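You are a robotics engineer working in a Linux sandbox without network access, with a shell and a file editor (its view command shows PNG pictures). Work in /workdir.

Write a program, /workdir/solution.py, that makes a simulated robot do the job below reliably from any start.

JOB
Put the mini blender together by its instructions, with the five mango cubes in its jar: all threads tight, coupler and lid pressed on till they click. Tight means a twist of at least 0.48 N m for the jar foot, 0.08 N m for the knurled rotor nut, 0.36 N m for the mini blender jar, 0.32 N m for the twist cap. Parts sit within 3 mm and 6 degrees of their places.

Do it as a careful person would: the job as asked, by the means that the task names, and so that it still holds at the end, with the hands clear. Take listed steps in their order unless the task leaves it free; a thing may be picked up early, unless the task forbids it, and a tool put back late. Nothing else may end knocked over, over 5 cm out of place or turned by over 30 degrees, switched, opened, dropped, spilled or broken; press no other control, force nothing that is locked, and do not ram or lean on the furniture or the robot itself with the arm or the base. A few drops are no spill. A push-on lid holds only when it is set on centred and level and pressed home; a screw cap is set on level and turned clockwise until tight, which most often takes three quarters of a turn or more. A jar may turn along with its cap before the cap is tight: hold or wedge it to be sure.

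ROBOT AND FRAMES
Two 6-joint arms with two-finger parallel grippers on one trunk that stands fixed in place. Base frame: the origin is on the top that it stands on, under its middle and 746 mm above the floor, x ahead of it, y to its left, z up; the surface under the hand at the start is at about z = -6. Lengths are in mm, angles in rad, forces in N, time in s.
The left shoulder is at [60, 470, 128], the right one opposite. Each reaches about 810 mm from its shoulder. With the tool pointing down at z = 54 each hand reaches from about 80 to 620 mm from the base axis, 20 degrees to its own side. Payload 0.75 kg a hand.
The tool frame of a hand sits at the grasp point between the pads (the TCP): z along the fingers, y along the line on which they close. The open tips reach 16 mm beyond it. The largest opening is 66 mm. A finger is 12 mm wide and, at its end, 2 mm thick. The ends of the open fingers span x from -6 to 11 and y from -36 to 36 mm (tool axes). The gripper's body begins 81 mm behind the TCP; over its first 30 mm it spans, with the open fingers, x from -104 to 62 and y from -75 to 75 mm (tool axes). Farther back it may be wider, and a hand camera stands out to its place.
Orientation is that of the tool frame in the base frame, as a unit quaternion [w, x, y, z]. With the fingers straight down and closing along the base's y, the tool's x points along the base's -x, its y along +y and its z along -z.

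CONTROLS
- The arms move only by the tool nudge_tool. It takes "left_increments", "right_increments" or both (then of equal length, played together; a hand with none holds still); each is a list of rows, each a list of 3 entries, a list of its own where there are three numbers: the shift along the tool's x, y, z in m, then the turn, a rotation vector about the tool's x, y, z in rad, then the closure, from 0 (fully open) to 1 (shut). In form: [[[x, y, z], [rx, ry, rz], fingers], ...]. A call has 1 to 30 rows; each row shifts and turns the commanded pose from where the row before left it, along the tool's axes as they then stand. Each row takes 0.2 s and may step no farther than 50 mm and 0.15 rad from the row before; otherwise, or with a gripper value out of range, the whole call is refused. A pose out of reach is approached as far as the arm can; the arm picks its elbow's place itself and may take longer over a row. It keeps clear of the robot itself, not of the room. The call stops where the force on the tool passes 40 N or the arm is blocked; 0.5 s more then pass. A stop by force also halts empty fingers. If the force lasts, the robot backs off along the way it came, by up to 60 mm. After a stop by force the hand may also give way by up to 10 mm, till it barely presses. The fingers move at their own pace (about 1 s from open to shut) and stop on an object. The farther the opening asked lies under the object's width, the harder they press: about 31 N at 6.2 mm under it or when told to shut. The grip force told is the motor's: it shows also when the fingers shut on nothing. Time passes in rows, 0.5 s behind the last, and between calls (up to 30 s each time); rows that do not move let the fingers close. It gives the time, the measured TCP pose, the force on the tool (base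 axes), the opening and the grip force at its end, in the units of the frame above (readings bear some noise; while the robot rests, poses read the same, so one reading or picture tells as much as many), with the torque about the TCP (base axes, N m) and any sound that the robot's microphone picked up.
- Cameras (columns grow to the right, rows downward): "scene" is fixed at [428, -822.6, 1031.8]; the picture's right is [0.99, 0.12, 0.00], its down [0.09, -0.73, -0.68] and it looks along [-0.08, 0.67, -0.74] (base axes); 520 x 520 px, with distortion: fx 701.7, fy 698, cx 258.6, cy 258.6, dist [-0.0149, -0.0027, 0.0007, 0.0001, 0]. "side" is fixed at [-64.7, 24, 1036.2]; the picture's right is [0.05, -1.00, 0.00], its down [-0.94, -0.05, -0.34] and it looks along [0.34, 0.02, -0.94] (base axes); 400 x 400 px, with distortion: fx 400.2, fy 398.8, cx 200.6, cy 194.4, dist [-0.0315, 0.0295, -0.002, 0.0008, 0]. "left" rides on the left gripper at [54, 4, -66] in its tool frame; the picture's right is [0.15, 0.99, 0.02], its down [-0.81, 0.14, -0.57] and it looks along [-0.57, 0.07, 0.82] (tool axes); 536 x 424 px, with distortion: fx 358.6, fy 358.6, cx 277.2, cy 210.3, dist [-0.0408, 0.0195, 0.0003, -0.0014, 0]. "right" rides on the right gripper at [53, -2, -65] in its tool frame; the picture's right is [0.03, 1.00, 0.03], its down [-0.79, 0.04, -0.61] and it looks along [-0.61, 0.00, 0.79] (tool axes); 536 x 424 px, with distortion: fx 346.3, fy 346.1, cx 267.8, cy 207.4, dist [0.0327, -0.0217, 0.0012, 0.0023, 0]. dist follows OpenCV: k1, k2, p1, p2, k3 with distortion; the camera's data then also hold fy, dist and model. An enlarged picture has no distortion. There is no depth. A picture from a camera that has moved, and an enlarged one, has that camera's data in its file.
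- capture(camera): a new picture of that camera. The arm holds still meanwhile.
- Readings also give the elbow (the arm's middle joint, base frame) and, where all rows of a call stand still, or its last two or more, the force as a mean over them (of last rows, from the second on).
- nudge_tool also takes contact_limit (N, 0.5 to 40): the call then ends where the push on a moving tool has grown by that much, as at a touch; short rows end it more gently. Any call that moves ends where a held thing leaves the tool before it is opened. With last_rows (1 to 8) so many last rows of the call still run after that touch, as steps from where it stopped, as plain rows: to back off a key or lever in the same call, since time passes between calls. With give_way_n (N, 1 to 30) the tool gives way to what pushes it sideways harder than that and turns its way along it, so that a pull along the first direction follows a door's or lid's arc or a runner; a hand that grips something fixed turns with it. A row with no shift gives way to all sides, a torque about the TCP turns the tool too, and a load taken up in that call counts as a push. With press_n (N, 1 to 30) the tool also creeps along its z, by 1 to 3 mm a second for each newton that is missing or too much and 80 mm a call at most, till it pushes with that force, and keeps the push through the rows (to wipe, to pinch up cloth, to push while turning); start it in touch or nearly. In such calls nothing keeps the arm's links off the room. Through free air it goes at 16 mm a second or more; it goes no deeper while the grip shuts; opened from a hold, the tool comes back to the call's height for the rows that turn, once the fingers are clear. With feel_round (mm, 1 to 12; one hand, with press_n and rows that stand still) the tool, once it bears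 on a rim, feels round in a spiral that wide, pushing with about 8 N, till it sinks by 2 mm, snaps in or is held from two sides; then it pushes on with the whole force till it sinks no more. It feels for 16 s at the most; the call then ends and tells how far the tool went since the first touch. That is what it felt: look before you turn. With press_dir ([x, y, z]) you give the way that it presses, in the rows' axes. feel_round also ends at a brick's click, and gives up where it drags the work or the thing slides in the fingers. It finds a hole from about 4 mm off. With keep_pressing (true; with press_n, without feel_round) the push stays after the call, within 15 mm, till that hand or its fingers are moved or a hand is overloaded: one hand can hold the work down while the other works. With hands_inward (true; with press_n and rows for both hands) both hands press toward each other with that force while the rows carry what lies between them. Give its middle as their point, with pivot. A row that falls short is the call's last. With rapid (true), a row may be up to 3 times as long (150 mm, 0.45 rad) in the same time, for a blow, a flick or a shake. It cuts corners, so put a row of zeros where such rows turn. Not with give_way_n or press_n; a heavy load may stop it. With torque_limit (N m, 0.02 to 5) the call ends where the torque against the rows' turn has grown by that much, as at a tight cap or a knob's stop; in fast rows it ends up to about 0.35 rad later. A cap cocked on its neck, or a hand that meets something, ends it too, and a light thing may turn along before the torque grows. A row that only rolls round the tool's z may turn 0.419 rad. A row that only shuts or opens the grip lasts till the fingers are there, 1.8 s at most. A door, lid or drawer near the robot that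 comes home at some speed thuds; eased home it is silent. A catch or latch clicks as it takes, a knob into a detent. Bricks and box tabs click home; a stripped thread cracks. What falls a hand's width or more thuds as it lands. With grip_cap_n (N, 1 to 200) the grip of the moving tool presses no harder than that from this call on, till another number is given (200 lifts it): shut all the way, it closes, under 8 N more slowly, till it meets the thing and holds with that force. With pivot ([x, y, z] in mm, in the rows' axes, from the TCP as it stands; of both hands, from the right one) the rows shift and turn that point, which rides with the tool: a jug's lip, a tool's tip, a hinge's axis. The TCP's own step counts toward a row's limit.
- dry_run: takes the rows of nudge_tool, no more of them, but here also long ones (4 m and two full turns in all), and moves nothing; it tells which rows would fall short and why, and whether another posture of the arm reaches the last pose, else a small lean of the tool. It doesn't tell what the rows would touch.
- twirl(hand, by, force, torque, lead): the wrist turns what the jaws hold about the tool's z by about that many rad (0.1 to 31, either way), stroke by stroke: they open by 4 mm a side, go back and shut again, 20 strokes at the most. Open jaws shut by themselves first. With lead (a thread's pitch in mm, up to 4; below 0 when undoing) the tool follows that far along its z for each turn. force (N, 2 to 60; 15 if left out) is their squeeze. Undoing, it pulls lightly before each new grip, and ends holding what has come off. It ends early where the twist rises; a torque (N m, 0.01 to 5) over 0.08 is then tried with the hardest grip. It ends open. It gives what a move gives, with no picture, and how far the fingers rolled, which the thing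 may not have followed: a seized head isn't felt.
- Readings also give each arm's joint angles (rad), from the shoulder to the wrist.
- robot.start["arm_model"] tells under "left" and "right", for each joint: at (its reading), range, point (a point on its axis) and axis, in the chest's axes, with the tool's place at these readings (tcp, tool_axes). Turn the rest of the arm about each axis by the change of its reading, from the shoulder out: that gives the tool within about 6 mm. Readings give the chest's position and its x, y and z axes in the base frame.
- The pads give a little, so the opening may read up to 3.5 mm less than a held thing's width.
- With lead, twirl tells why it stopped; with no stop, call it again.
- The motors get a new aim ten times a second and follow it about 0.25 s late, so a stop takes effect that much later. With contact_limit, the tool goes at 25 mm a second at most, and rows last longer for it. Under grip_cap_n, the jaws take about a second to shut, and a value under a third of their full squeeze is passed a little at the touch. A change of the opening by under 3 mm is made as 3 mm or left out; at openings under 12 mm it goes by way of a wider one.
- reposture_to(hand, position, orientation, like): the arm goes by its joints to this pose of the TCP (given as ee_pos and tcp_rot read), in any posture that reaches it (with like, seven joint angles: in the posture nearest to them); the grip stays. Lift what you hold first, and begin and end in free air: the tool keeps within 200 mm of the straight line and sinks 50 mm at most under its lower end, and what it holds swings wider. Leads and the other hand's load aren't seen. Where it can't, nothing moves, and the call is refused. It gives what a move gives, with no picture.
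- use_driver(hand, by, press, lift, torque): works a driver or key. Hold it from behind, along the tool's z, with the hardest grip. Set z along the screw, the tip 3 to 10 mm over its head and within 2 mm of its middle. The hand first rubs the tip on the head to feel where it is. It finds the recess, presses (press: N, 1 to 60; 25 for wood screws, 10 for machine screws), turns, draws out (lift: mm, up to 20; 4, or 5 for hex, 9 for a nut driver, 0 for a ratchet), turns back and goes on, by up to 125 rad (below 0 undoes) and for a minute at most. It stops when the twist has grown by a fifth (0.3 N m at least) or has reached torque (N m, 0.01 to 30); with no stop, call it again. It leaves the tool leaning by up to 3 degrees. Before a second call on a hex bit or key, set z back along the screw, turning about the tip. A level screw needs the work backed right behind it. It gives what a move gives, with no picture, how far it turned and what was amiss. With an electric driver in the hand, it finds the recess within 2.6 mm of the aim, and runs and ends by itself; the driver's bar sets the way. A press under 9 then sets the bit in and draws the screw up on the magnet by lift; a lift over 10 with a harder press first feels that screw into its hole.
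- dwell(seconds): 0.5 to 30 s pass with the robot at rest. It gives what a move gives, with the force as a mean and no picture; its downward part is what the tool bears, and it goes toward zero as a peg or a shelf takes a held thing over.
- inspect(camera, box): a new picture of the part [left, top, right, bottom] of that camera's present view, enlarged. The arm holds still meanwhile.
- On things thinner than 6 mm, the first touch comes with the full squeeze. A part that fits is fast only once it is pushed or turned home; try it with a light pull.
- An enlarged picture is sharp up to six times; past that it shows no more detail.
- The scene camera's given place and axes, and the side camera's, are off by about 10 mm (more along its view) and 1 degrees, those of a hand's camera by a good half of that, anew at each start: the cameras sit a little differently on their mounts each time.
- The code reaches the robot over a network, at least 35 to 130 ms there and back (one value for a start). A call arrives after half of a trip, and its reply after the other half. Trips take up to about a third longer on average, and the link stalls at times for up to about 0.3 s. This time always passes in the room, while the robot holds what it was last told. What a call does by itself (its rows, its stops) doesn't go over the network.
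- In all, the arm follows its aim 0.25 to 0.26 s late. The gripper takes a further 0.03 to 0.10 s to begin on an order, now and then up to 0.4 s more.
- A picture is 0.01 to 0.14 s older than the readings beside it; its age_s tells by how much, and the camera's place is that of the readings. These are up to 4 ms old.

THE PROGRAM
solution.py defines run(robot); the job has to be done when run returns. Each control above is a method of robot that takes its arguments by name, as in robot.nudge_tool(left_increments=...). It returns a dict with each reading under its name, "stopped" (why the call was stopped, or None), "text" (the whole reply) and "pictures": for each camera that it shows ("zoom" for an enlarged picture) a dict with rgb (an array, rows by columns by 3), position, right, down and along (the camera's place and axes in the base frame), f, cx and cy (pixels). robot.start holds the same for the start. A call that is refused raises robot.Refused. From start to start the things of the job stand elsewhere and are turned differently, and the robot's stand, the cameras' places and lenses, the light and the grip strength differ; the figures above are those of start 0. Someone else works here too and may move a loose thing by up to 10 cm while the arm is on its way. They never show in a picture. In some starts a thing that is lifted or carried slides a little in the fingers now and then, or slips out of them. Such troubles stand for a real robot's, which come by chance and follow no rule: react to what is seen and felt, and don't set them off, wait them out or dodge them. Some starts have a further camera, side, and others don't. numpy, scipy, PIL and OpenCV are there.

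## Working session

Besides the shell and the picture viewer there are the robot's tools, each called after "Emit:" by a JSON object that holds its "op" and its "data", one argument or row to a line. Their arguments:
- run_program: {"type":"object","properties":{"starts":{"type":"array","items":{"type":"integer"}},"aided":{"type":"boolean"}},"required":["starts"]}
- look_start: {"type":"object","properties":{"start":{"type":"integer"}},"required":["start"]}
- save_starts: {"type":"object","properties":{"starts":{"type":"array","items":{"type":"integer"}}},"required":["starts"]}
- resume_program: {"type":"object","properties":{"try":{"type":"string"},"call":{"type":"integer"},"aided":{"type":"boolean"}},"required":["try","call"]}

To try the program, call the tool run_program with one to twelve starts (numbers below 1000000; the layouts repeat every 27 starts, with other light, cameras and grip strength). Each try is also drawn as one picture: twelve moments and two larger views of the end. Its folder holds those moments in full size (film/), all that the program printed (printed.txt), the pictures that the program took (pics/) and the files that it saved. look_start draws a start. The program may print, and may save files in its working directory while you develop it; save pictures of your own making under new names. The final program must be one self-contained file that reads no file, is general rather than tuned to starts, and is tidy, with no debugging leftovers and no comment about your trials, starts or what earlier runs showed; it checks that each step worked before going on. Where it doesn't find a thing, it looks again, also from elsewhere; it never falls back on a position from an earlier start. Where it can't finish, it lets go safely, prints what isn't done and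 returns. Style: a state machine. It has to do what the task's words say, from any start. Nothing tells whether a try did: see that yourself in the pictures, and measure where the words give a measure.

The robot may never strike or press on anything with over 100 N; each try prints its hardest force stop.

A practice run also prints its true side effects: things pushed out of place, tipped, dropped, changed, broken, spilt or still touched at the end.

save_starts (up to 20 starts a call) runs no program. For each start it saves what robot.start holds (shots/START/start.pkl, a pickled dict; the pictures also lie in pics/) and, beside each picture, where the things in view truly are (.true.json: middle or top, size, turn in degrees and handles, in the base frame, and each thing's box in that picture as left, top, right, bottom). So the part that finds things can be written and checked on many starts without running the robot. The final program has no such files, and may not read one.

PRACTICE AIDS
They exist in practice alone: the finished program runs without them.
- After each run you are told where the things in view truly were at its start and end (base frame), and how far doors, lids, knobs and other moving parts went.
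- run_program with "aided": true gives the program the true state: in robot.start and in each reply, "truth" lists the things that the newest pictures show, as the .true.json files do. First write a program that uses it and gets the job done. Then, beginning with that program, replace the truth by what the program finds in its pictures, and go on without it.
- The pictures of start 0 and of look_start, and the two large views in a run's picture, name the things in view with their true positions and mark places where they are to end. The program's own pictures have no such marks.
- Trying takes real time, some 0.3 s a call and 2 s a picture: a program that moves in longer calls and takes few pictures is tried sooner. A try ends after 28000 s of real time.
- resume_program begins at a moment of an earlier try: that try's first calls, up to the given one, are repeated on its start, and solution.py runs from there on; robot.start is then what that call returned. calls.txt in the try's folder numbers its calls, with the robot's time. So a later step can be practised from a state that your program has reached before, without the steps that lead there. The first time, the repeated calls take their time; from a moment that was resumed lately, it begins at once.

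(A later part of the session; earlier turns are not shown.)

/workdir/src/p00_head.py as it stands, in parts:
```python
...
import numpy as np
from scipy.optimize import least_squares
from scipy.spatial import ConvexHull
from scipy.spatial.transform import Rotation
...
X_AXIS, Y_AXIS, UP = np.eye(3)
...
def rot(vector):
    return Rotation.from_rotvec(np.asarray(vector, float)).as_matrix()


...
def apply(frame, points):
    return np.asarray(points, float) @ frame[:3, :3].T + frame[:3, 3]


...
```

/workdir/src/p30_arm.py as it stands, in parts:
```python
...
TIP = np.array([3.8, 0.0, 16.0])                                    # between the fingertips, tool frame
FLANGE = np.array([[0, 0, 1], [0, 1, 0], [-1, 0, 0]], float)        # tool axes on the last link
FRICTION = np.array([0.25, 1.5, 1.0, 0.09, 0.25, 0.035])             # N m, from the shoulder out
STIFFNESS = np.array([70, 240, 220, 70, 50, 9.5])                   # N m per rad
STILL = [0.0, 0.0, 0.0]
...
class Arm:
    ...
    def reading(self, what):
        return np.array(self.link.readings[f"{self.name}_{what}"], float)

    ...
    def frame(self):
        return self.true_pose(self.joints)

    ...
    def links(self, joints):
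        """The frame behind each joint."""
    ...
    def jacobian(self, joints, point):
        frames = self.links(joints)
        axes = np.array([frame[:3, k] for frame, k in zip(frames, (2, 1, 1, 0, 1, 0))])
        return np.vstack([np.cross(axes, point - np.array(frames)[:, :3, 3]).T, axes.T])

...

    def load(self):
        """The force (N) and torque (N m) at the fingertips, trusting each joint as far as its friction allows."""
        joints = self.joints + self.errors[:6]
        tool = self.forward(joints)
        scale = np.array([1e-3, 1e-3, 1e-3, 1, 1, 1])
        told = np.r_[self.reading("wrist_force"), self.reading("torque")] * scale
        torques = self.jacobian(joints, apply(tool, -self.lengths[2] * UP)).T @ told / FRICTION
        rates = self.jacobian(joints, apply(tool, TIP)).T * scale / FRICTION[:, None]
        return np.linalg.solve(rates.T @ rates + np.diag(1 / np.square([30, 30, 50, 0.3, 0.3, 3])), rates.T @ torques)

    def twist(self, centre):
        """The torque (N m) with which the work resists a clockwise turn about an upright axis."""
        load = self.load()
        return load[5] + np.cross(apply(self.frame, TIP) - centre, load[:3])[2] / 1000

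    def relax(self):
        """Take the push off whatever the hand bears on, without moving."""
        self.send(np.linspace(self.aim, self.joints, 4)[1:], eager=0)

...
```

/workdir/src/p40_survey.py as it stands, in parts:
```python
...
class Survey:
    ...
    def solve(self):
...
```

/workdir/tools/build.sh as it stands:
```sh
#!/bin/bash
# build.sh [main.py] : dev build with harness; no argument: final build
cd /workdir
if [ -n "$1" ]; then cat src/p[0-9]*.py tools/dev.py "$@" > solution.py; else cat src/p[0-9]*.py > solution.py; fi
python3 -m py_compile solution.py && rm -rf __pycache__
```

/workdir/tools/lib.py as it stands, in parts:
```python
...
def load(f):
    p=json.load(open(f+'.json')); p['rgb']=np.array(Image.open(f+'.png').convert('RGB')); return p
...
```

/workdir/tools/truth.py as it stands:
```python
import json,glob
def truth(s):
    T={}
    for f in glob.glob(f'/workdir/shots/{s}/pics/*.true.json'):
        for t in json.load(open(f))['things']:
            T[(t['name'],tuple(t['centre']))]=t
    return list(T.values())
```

Emit:
{"op": "run_program", "data": {
  "starts": [34,3],
  "aided": true
}}

```text
start 34: the program ran to its end; ended at 132 s after 84 calls; force stops 0; side effects: none; picture: runs/032_start34/film.png
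truly, at the start (base frame, mm): mini blender base middle [294.0, -11.0, 39.0], turned 177.0 degrees; four-winged rotor middle [276.0, 337.0, 2.0], turned 75.0 degrees; sealing ring middle [427.0, 283.0, 20.0], turned 52.0 degrees; mango cube middle [159.0, -295.0, 12.0], turned 159.0 degrees; mango cube middle [176.0, -244.0, 12.0], turned -73.0 degrees; mango cube middle [216.0, -302.0, 12.0], turned 142.0 degrees; mango cube middle [225.0, -244.0, 12.0], turned -2.0 degrees; mango cube middle [54.0, -276.0, 1.0], turned -156.0 degrees; drive coupler middle [250.0, 180.0, 2.0], turned -131.0 degrees; jar foot middle [408.0, 184.0, 19.0], turned -74.0 degrees; knurled rotor nut middle [263.0, 254.0, 2.0], turned -76.0 degrees; mini blender jar middle [354.0, -190.0, 60.0], turned 122.0 degrees; mini blender lid middle [209.0, -168.0, 10.0], turned 120.0 degrees; twist cap middle [342.0, -320.0, 8.0], turned 164.0 degrees; mini blender leaflet middle [547.0, -38.0, 114.0], turned -99.0 degrees; blender jar tray middle [263.0, -228.0, -3.0], turned -95.0 degrees
truly, at the end (base frame, mm): mini blender base middle [294.0, -11.0, 39.0], turned 177.0 degrees; four-winged rotor middle [276.0, 337.0, 2.0], turned 75.0 degrees; sealing ring middle [427.0, 283.0, 20.0], turned 52.0 degrees; mango cube middle [159.0, -295.0, 12.0], turned 159.0 degrees; mango cube middle [176.0, -244.0, 12.0], turned -73.0 degrees; mango cube middle [216.0, -302.0, 12.0], turned 142.0 degrees; mango cube middle [225.0, -244.0, 12.0], turned -2.0 degrees; mango cube middle [54.0, -276.0, 1.0], turned -156.0 degrees; drive coupler middle [250.0, 180.0, 2.0], turned -131.0 degrees; jar foot middle [408.0, 184.0, 19.0], turned -74.0 degrees; knurled rotor nut middle [263.0, 254.0, 2.0],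 turned -76.0 degrees; mini blender jar middle [354.0, -190.0, 60.0], turned 122.0 degrees; mini blender lid middle [209.0, -168.0, 10.0], turned 120.0 degrees; twist cap middle [342.0, -320.0, 8.0], turned 164.0 degrees; blender jar tray middle [263.0, -228.0, -3.0], turned -95.0 degrees; blender parts tray middle [341.0, 243.0, 4.0], turned -103.0 degrees
   [4] nudge_tool: stopped in row 12 (left hand): the force on the tool changed by as much as was asked; the commanded pose now lies on the row's line, as far along as the tool got 
   [31] nudge_tool: stopped in row 13 (left hand): the force on the tool changed by as much as was asked; the commanded pose now lies on the row's line, as far along as the tool got 
   [58] nudge_tool: stopped in row 4 (left hand): the force on the tool changed by as much as was asked (hand on the robot's body); the commanded pose now lies on the row's line, as far along as the tool got 
   [66] nudge_tool:  {'left hand out of reach, approached as far as the arm can': "row 1 (row 1: the arm would meet the robot's body; short by 9.0 mm and 0.017 rad)"}
   [73] nudge_tool:  {'left hand out of reach, approached as far as the arm can': "row 1 (row 1: the arm would meet the robot's body; short by 3.0 mm and 0.0 rad)"}

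start 3: the program ran to its end; ended at 132 s after 84 calls; force stops 0; side effects: none; picture: runs/032_start3/film.png
truly, at the start (base frame, mm): mini blender base middle [307.0, -11.0, 47.0], turned -145.0 degrees; four-winged rotor middle [330.0, 305.0, 10.0], turned -21.0 degrees; sealing ring middle [460.0, 300.0, 28.0], turned -99.0 degrees; mango cube middle [208.0, -372.0, 20.0], turned 134.0 degrees; mango cube middle [213.0, -319.0, 20.0], turned -100.0 degrees; mango cube middle [250.0, -325.0, 20.0], turned 141.0 degrees; mango cube middle [346.0, 231.0, 13.0], turned 60.0 degrees; mango cube middle [133.0, -294.0, 9.0], turned -112.0 degrees; drive coupler middle [278.0, 179.0, 10.0], turned -81.0 degrees; jar foot middle [444.0, 185.0, 28.0], turned -114.0 degrees; knurled rotor nut middle [268.0, -369.0, 18.0], turned 135.0 degrees; mini blender jar middle [414.0, -250.0, 68.0], turned -54.0 degrees; mini blender lid middle [253.0, -227.0, 18.0], turned 175.0 degrees; twist cap middle [410.0, -371.0, 16.0], turned 161.0 degrees; blender jar tray middle [318.0, -279.0, 5.0], turned -95.0 degrees; small fruit board middle [259.0, -349.0, 6.0], turned 84.0 degrees
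truly, at the end (base frame, mm): mini blender base middle [307.0, -11.0, 47.0], turned -145.0 degrees; four-winged rotor middle [330.0, 305.0, 10.0], turned -21.0 degrees; sealing ring middle [460.0, 300.0, 28.0], turned -99.0 degrees; mango cube middle [208.0, -372.0, 20.0], turned 134.0 degrees; mango cube middle [213.0, -319.0, 20.0], turned -100.0 degrees; mango cube middle [250.0, -325.0, 20.0], turned 141.0 degrees; mango cube middle [346.0, 231.0, 13.0], turned 60.0 degrees; mango cube middle [133.0, -294.0, 9.0], turned -112.0 degrees; drive coupler middle [278.0, 179.0, 10.0], turned -81.0 degrees; jar foot middle [444.0, 185.0, 28.0], turned -114.0 degrees; knurled rotor nut middle [268.0, -369.0, 18.0], turned 135.0 degrees; mini blender jar middle [414.0, -250.0, 68.0], turned -54.0 degrees; mini blender lid middle [253.0, -227.0, 18.0], turned 175.0 degrees; twist cap middle [410.0, -371.0, 16.0], turned 161.0 degrees; small fruit board middle [259.0, -349.0, 6.0], turned 84.0 degrees; blender jar tray middle [318.0, -279.0, 5.0], turned -95.0 degrees
   [4] nudge_tool: stopped in row 8 (left hand): the force on the tool changed by as much as was asked; the commanded pose now lies on the row's line, as far along as the tool got 
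   [31] nudge_tool: stopped in row 9 (left hand): the force on the tool changed by as much as was asked; the commanded pose now lies on the row's line, as far along as the tool got 
   [58] nudge_tool: stopped in row 10 (left hand): the force on the tool changed by as much as was asked; the commanded pose now lies on the row's line, as far along as the tool got 
   [60] nudge_tool:  {'left hand out of reach, approached as far as the arm can': "row 1 (row 1: the arm would meet the robot's body; short by 5.0 mm and 0.017 rad)"}
   [62] nudge_tool:  {'left hand out of reach, approached as far as the arm can': "row 1 (row 1: the arm would meet the robot's body; short by 5.0 mm and 0.017 rad)"}
   [68] nudge_tool:  {'left hand out of reach, approached as far as the arm can': "row 1 (row 1: the arm would meet the robot's body; short by 3.0 mm and 0.0 rad)"}
```

```bash
cd /workdir && python3 - <<'E'
import sys; sys.path.insert(0,'tools')
from lib import *
for f in sorted(glob.glob('runs/03[23]*/k.pkl')):
  D=pickle.load(open(f,'rb')); print(f,len(D))
  for ln in sorted({d['lean'] for d in D}):
    E=[d for d in D if d['lean']==ln]; R=rot(-E[0]['q'][0]*UP)
    for d in E[1:7 if '34' in f else 3]: print(ln,'want',(-R@d['f']).round(1),'F',(R@d['w'][:3]).round(1),'M',R@d['w'][3:],'lead',((d['c']-d['q'])*1e3).round(0),'tip',(R@(apply(d['T'],TIP)-apply(E[0]['T'],TIP))).round(1))
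E
```

```text
runs/032_start3/k.pkl 66
(0, 0) want [ 1.8 -1.9 10.2] F [ 0.4 -3.2  9.6] M [-0.01 -0.19 -0.01] lead [10. 17.  9.  7. -0.  4.] tip [0. 0. 0.]
(0, 0) want [ 0.1 -1.9 16.1] F [-0.9 -3.2 17.3] M [ 0.02 -0.2  -0.03] lead [10. 27. 13.  7. -8.  4.] tip [ 0.  -0.  -0.1]
(0, 0.5) want [ 2.2 -1.1 11.1] F [ 8.7 -0.8  9. ] M [-0.09 -0.34  0.06] lead [ 6. 20. 24. 13. -6. -7.] tip [-1.7  0.1 -0.1]
(0, 0.5) want [-0.5 -3.2 14.4] F [ 7.  -4.  12.1] M [ 0.   -0.18 -0.05] lead [ 18.  25.  25.  22. -11. -17.] tip [-1.9  0.1 -0.1]
(1.4, 0.5) want [ 1.  -2.2 14.1] F [ 6.7 -1.9  7.8] M [ 0.03 -0.09 -0.06] lead [13. 23. 14. -8. -5. -4.] tip [-0.1 -0.   0. ]
(1.4, 0.5) want [ 0.4  1.3 19.6] F [ 8.9  0.4 11.8] M [0.27 0.13 0.04] lead [ -9.  32.  19. -21. -16.  -2.] tip [-0.1 -0.   0. ]
runs/032_start34/k.pkl 66
(0, 0) want [ 1.8 -1.9 10.2] F [ 8.9 -0.5 10. ] M [-0.01 -0.08 -0.05] lead [10. 16. 12.  4.  4.  3.] tip [ 0.1 -0.   0.1]
(0, 0) want [ 0.1 -1.9 16.1] F [ 7.2 -1.4 15.5] M [-0.02  0.02 -0.04] lead [ 9. 26. 15.  4. -4.  3.] tip [0.  0.1 0.1]
(0, 0) want [-5.2 -2.3 19.4] F [-0.8 -3.  22.9] M [ 0.09  0.48 -0.04] lead [ 12.  30.   7.   5. -23.   3.] tip [0.1 0.1 0.1]
(0, 0) want [ 2.8  4.  18.6] F [ 9.5  3.1 17.4] M [ 0.18  0.02 -0.09] lead [-28.  33.  21. -10.  10.  -1.] tip [-0.1 -0.  -0.1]
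(0, 0) want [-0.1 -2.1 11.8] F [ 1.6 -2.  13.2] M [ 0.08 -0.29 -0.06] lead [12. 19.  9.  3. -2.  5.] tip [0.  0.  0.1]
(0, 0) want [-3.  1. 13.] F [ 0.7  1.1 17. ] M [ 0.15  0.35 -0.08] lead [ -7.  20.   3.  -7. -12.   5.] tip [-0.1 -0.  -0. ]
(0, 0.5) want [ 2.2 -1.1 11.1] F [ 9.4 -0.8  9.8] M [-0.01 -0.41  0.  ] lead [ 8. 21. 16. -0. 20.  1.] tip [-1.3 -0.1  0.1]
(0, 0.5) want [-0.5 -3.2 14.4] F [ 5.2 -3.1 11.9] M [-0.18 -0.43  0.03] lead [ 24.  26.  15. -16.  16.  22.] tip [-1.4 -0.1  0.1]
(0, 0.5) want [ 3.3 -1.4 14.3] F [ 8.9 -1.4 13.2] M [ 0.01 -0.53 -0.02] lead [ 12.  28.  23. -16.  27.  19.] tip [-1.8 -0.  -0. ]
(0, 0.5) want [ 2.5 -0.  19.5] F [12.  -0.5 17.8] M [ 0.08 -0.53 -0.05] lead [ 2. 37. 30. -7. 30. 11.] tip [-2.1  0.1 -0.2]
(0, 0.5) want [ 2.1 -0.6 15. ] F [ 9.6 -1.  15.1] M [ 0.08 -0.22 -0.02] lead [ 4. 28. 24.  0. 17.  2.] tip [-2.1 -0.  -0.2]
(0, 0.5) want [ 1.2 -1.9 14.1] F [ 5.4 -1.9 14.2] M [-0.1  -0.36  0.09] lead [ 16.  26.  21. -27.  13.  33.] tip [-2.1  0.1 -0.2]
(1.4, 0.5) want [ 1.  -2.2 14.1] F [ 1.6 -0.1  0.7] M [-0.15 -0.18 -0.09] lead [ 2. 11.  5.  5.  4. -4.] tip [-2.9  4.6  0.2]
(1.4, 0.5) want [ 0.4  1.3 19.6] F [-4.   0.   1.5] M [-0.09 -0.2  -0.14] lead [-5. 15. -0. -1.  0. -6.] tip [-4.9 -4.  -5.6]
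(1.4, 0.5) want [-2.6 -3.  15.9] F [-2.6 -1.   0. ] M [0.02 0.2  0.21] lead [  0.   8. -11.   3.   1.  -4.] tip [-5.2  5.2 -5. ]
(1.4, 0.5) want [-3.  -3.1 14.1] F [-5.1  0.4 -1. ] M [-0.08 -0.24 -0.1 ] lead [ 0.  4. -6.  7. -1. -6.] tip [-3.   5.3 -3.4]
(1.4, 0.5) want [ 2.9  1.  18.2] F [ 2.7 -0.2  1. ] M [-0.06 -0.24 -0.13] lead [-2. 14.  7. -1.  0. -3.] tip [-5.9 -2.1 -3.9]
(1.4, 0.5) want [-2.2  0.5 10.1] F [ 0.1 -0.9 -0.4] M [-0.01  0.18  0.15] lead [ -6.  -3. -10.  14. -15.  -5.] tip [-5.8 -2.3 -3.9]
```

```bash
cd /workdir && python3 - <<'E'
import sys; sys.path.insert(0,'tools')
from lib import *
for f in sorted(glob.glob('runs/03[23]*/k.pkl')):
  D=pickle.load(open(f,'rb')); print(f,len(D))
  for ln in sorted({d['lean'] for d in D})[:2]:
    E=[d for d in D if d['lean']==ln][1:]; R=rot(-E[0]['q'][0]*UP)
    want=np.array([-R@d['f'] for d in E]); F=np.array([R@d['w'][:3] for d in E]); M=np.array([R@d['w'][3:] for d in E]); L=np.array([d['c']-d['q'] for d in E])
    A=np.c_[want,np.ones(len(E))]; B=np.linalg.lstsq(A,np.c_[F,M],rcond=None)[0]; print(ln,E[0]['q']); print(B.T[:3].ravel(),'\n',B.T[3:].ravel(),(np.c_[F,M]-A@B).std(0))
    T=np.array([-d['J'][:3].T@d['w'][:3]/1000 for d in E]); print(' K',np.array([np.polyfit(L[:,j],T[:,j],1)[0] for j in range(6)]),'offset',np.array([np.polyfit(T[:,j],L[:,j],1)[1] for j in range(6)])*1e3)
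E
```

```text
runs/032_start3/k.pkl 66
(0, 0) [-1.42 -0.9   1.43  0.    1.05 -0.  ]
[ 2.11  0.62  0.18 -2.96  0.04  1.09 -0.   -0.23 -0.7   0.29  1.03  2.53] 
 [-0.    0.02  0.01 -0.09 -0.02  0.08  0.01 -0.1   0.    0.   -0.    0.06] [2.4  0.5  1.47 0.07 0.15 0.04]
 K [ 75.87 245.   346.93  76.85  89.58   5.25] offset [ -3.8    5.72   5.77   2.6  -12.58   2.1 ]
(0, 0.5) [-1.41 -1.13  1.9   0.01  0.33 -0.01]
[ 2.07 -0.29  0.33  0.22 -0.01  1.   -0.06  0.99 -0.46  0.39  0.8   4.22] 
 [-0.    0.02 -0.    0.09 -0.06  0.02 -0.03  0.41  0.   -0.    0.   -0.05] [2.26 0.4  1.86 0.06 0.23 0.04]
 K [ 69.91 235.92 247.39  11.53  97.99  -0.  ] offset [ -1.71   3.65   4.51  16.92 -30.72 -15.1 ]
runs/032_start34/k.pkl 66
(0, 0) [-1.42 -0.87  1.43 -0.    1.02  0.  ]
[ 1.62 -0.27  0.24  1.42  0.02  0.99 -0.08  1.13 -0.69  0.03  0.98  0.71] 
 [-0.    0.01  0.01 -0.06 -0.05  0.02  0.02 -0.33 -0.   -0.   -0.   -0.03] [2.46 0.54 1.32 0.06 0.19 0.03]
 K [ 66.91 222.23 263.26  62.7   78.73   2.69] offset [-2.38  3.21 -1.43 -3.15 -9.58  3.75]
(0, 0.5) [-1.41 -1.1   1.92 -0.01  0.25  0.01]
[ 2.01 -0.1   0.49 -3.79 -0.08  0.96 -0.1   1.74 -0.39  0.33  0.46  9.43] 
 [ 0.    0.03  0.   -0.04 -0.06  0.04 -0.04  0.47  0.   -0.01 -0.    0.05] [1.88 0.44 1.85 0.06 0.18 0.04]
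 K [ 64.72 157.28 310.86   2.5   80.56   0.12] offset [  3.99   0.72   2.43 -13.01 -12.77  13.63]
```

```bash
cd /workdir && python3 - <<'E'
p='src/p30_arm.py'; s=open(p).read()
s=s.replace("np.array([70, 240, 220, 70, 50, 9.5])","np.array([70, 235, 235, 70, 70, 9.5])").replace("np.array([0.25, 1.5, 1.0, 0.09, 0.25, 0.035]) ","np.array([0.3, 1.7, 0.9, 0.07, 0.24, 0.04])  ")
a=s.index('    def load('); b=s.index('    def relax(')
s=s[:a]+'''    def load(self):
        """The force (N) and torque (N m) on the tool, less what looks like the joints' friction."""
        joints = self.joints
        rates = self.jacobian(joints, self.links(joints)[4][:3, 3])
        blur = np.linalg.inv(block_diag(rates[:3, :3] / 1000, rates[3:, 3:])).T * FRICTION
        likely = np.diag([2.5, 2.5, 50, 0.15, 0.15, 3]) ** 2
        return likely @ np.linalg.solve(likely + blur @ blur.T, np.r_[self.reading("wrist_force"), self.reading("torque")])

    def twist(self, centre):
        """The torque (N m) with which the work resists a clockwise turn about an upright axis."""
        load = self.load()
        return load[5] + np.cross(self.frame[:3, 3] - centre, load[:3])[2] / 1000

'''+s[b:]
open(p,'w').write(s)
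p='src/p00_head.py'; s=open(p).read()
s=s.replace("from scipy.optimize import least_squares\n","from scipy.linalg import block_diag\n"); open(p,'w').write(s)
E
bash tools/build.sh exp/common.py exp/e20.py
```

```text
(no output)
```

Emit:
{"op": "resume_program", "data": {
  "try": "030_start34",
  "call": 492,
  "aided": true
}}

```text
start 34: the program ran to its end; ended at 911 s after 34 calls; force stops 0; side effects: none; picture: runs/033_start34/film.png
truly, at the start (base frame, mm): mini blender base middle [294.0, -11.0, 39.0], turned 177.0 degrees; four-winged rotor middle [276.0, 337.0, 2.0], turned 75.0 degrees; sealing ring middle [427.0, 283.0, 20.0], turned 52.0 degrees; mango cube middle [159.0, -295.0, 12.0], turned 159.0 degrees; mango cube middle [176.0, -244.0, 12.0], turned -73.0 degrees; mango cube middle [216.0, -302.0, 12.0], turned 142.0 degrees; mango cube middle [225.0, -244.0, 12.0], turned -2.0 degrees; mango cube middle [54.0, -276.0, 1.0], turned -156.0 degrees; drive coupler middle [250.0, 180.0, 2.0], turned -131.0 degrees; jar foot middle [408.0, 184.0, 19.0], turned -74.0 degrees; knurled rotor nut middle [263.0, 254.0, 2.0], turned -76.0 degrees; mini blender jar middle [354.0, -190.0, 60.0], turned 122.0 degrees; mini blender lid middle [209.0, -168.0, 10.0], turned 120.0 degrees; twist cap middle [342.0, -320.0, 8.0], turned 164.0 degrees; mini blender leaflet middle [547.0, -38.0, 114.0], turned -99.0 degrees; blender jar tray middle [263.0, -228.0, -3.0], turned -95.0 degrees
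truly, at the end (base frame, mm): mini blender base middle [274.0, -4.0, 39.0], turned 116.0 degrees; four-winged rotor middle [273.0, -4.0, 111.0], turned 66.0 degrees; sealing ring middle [274.0, -5.0, 102.0], turned -31.0 degrees; mango cube middle [159.0, -295.0, 12.0], turned 159.0 degrees; mango cube middle [176.0, -244.0, 12.0], turned -73.0 degrees; mango cube middle [217.0, -301.0, 12.0], turned 142.0 degrees; mango cube middle [226.0, -244.0, 12.0], turned -2.0 degrees; mango cube middle [54.0, -276.0, 1.0], turned -156.0 degrees; jar foot middle [274.0, -4.0, 101.0], turned 111.0 degrees; knurled rotor nut middle [274.0, -4.0, 127.0], turned -95.0 degrees; mini blender jar middle [272.0, -23.0, 170.0], turned -95.0 degrees; mini blender lid middle [210.0, -168.0, 10.0], turned 120.0 degrees; twist cap middle [342.0, -320.0, 8.0], turned 165.0 degrees; mini blender leaflet middle [547.0, -38.0, 114.0], turned -99.0 degrees; blender jar tray middle [263.0, -227.0, -3.0], turned -95.0 degrees; blender parts tray middle [341.0, 243.0, 4.0], turned -103.0 degrees
[494] down part [-1.31  0.16  3.14] tilt [-0.1 -0.2] lag 0.0 F [ 0.8  0.6 -1.5] TW -0.01 o 50.0 jar [267, -16, 173] yaw -161 tilt 0
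[495] 6 part [-2.41  0.06  3.29] tilt [-0.4 -0.2] lag -0.1 F [0.  1.2 1.3] TW 0.08 o 50.1 jar [266, -16, 173] yaw -161 tilt 1 | base [285, -9, 39] yaw 134 tilt 1
[496] 12 part [-2.4   0.14  3.49] tilt [-0.4 -0.3] lag -0.2 F [-0.6  0.7  6.1] TW -0.04 o 50.1 jar [266, -16, 173] yaw -161 tilt 1 | base [285, -9, 39] yaw 134 tilt 1
[497] 30 part [-3.57 -0.56  3.24] tilt [-0.3  0. ] lag -0.7 F [0.2 1.3 9.2] TW 0.09 o 50.4 jar [265, -7, 173] yaw 170 tilt 1 | base [285, -9, 39] yaw 134 tilt 1
[498] 60 part [-5.33 -1.39  3.51] tilt [-0.   0.3] lag -0.4 F [0.3 1.4 9.7] TW 0.01 o 50.7 jar [269, 2, 173] yaw 140 tilt 1 | base [285, -9, 39] yaw 134 tilt 1
[499] 90 part [-5.6   0.5   3.12] tilt [0.3 0.1] lag -0.2 F [ 0.4  0.6 15.1] TW 0.13 o 50.9 jar [278, 8, 172] yaw 110 tilt 1 | base [285, -9, 39] yaw 134 tilt 1
[500] 120 part [-6.51  2.76  2.65] tilt [ 0.7 -0.2] lag 0.5 F [ 1.2 -0.7  9.1] TW 0.06 o 51.1 jar [288, 9, 172] yaw 79 tilt 1 | base [285, -9, 39] yaw 134 tilt 0
[501] 150 part [-4.47  5.09  2.19] tilt [ 0.4 -0.6] lag 0.6 F [ 0.9 -0.5  7.9] TW 0.05 o 51.2 jar [297, 5, 171] yaw 49 tilt 0 | base [285, -9, 39] yaw 134 tilt 0
jar [298, 6, 171] yaw 48 tilt 0 | base [285, -8, 39] yaw 134 tilt 0
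regrip 1.4 51.07836091546123 46.1 [-1.19  0.61 -0.65]
[518] 180 part [-1.35  0.6  -1.32] tilt [0.1 0.2] lag -0.2 F [ 0.6  0.4 14.7] TW 0.06 o 46.2 jar [303, -3, 171] yaw 18 tilt 0 | base [285, -9, 39] yaw 134 tilt 0
[519] 210 part [-2.09  0.37 -1.88] tilt [0.2 0.5] lag -0.8 F [ 0.3  0.3 12.8] TW 0.11 o 46.3 jar [304, -12, 170] yaw -11 tilt 0 | base [285, -9, 39] yaw 134 tilt 0
[520] 240 part [-3.33  0.45 -2.27] tilt [0.5 0.5] lag -0.9 F [ 0.1  0.8 14.4] TW 0.1 o 46.3 jar [299, -21, 170] yaw -41 tilt 0 | base [285, -9, 39] yaw 134 tilt 0
[521] 270 part [-4.92  1.47 -2.45] tilt [1.1 0.4] lag -0.4 F [ 0.4 -0.5 18.8] TW 0.16 o 46.4 jar [291, -26, 170] yaw -71 tilt 0 | base [285, -9, 39] yaw 134 tilt 0
[522] 300 part [-16.94   5.22  -1.89] tilt [1.4 0.8] lag -6.5 F [-1.1 -0.1 17.8] TW 0.97 o 47.2 jar [272, -23, 170] yaw -95 tilt 0 | base [274, -4, 39] yaw 116 tilt 0
jar [272, -23, 170] yaw -95 tilt 0 | base [274, -4, 39] yaw 116 tilt 0
== checkpoint 526 jar turned
```

```bash
cd /workdir && ls -la src tools exp && wc -l src/*.py tools/*.py exp/common.py
```

```text
exp:
total 100
drwxr-xr-x 2 agent agent 4096 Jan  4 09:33 .
drwxr-xr-x 9 agent agent 4096 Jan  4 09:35 ..
-rw-r--r-- 1 agent agent 7216 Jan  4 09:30 common.py
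-rw-r--r-- 1 agent agent  822 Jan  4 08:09 e1.py
-rw-r--r-- 1 agent agent  818 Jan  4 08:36 e10.py
-rw-r--r-- 1 agent agent  842 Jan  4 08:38 e11.py
-rw-r--r-- 1 agent agent  522 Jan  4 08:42 e12.py
-rw-r--r-- 1 agent agent  658 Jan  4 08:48 e13.py
-rw-r--r-- 1 agent agent  829 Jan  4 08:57 e14.py
-rw-r--r-- 1 agent agent  905 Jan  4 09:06 e15.py
-rw-r--r-- 1 agent agent 2677 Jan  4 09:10 e16.py
-rw-r--r-- 1 agent agent 1353 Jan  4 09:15 e17.py
-rw-r--r-- 1 agent agent 1076 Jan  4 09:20 e18.py
-rw-r--r-- 1 agent agent 1745 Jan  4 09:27 e19.py
-rw-r--r-- 1 agent agent  616 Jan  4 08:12 e2.py
-rw-r--r-- 1 agent agent 1469 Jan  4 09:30 e20.py
-rw-r--r-- 1 agent agent  935 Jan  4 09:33 e21.py
-rw-r--r-- 1 agent agent  727 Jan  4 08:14 e3.py
-rw-r--r-- 1 agent agent  707 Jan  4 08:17 e4.py
-rw-r--r-- 1 agent agent  547 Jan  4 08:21 e5.py
-rw-r--r-- 1 agent agent 1030 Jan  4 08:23 e6.py
-rw-r--r-- 1 agent agent  536 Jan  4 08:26 e7.py
-rw-r--r-- 1 agent agent 1069 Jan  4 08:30 e8.py
-rw-r--r-- 1 agent agent  618 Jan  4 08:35 e9.py

src:
total 60
drwxr-xr-x 2 agent agent  4096 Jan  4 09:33 .
drwxr-xr-x 9 agent agent  4096 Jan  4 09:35 ..
-rw-r--r-- 1 agent agent  3142 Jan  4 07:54 dev0.py
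-rw-r--r-- 1 agent agent  1957 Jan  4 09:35 p00_head.py
-rw-r--r-- 1 agent agent 13095 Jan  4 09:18 p10_vision.py
-rw-r--r-- 1 agent agent  4307 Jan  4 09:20 p20_shapes.py
-rw-r--r-- 1 agent agent 10773 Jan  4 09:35 p30_arm.py
-rw-r--r-- 1 agent agent  6984 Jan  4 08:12 p40_survey.py

tools:
total 36
drwxr-xr-x 2 agent agent 4096 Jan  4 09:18 .
drwxr-xr-x 9 agent agent 4096 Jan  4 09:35 ..
-rwxr-xr-x 1 agent agent  267 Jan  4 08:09 build.sh
-rw-r--r-- 1 agent agent 2788 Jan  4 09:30 dev.py
-rw-r--r-- 1 agent agent 1502 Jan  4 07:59 geo.py
-rw-r--r-- 1 agent agent 6317 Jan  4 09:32 lib.py
-rwxr-xr-x 1 agent agent  643 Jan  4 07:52 mont.py
-rw-r--r-- 1 agent agent  227 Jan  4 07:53 truth.py
   63 src/dev0.py
   86 src/p00_head.py
  260 src/p10_vision.py
   79 src/p20_shapes.py
  223 src/p30_arm.py
  137 src/p40_survey.py
   47 tools/dev.py
   25 tools/geo.py
  106 tools/lib.py
   14 tools/mont.py
    7 tools/truth.py
  107 exp/common.py
 1154 total
```

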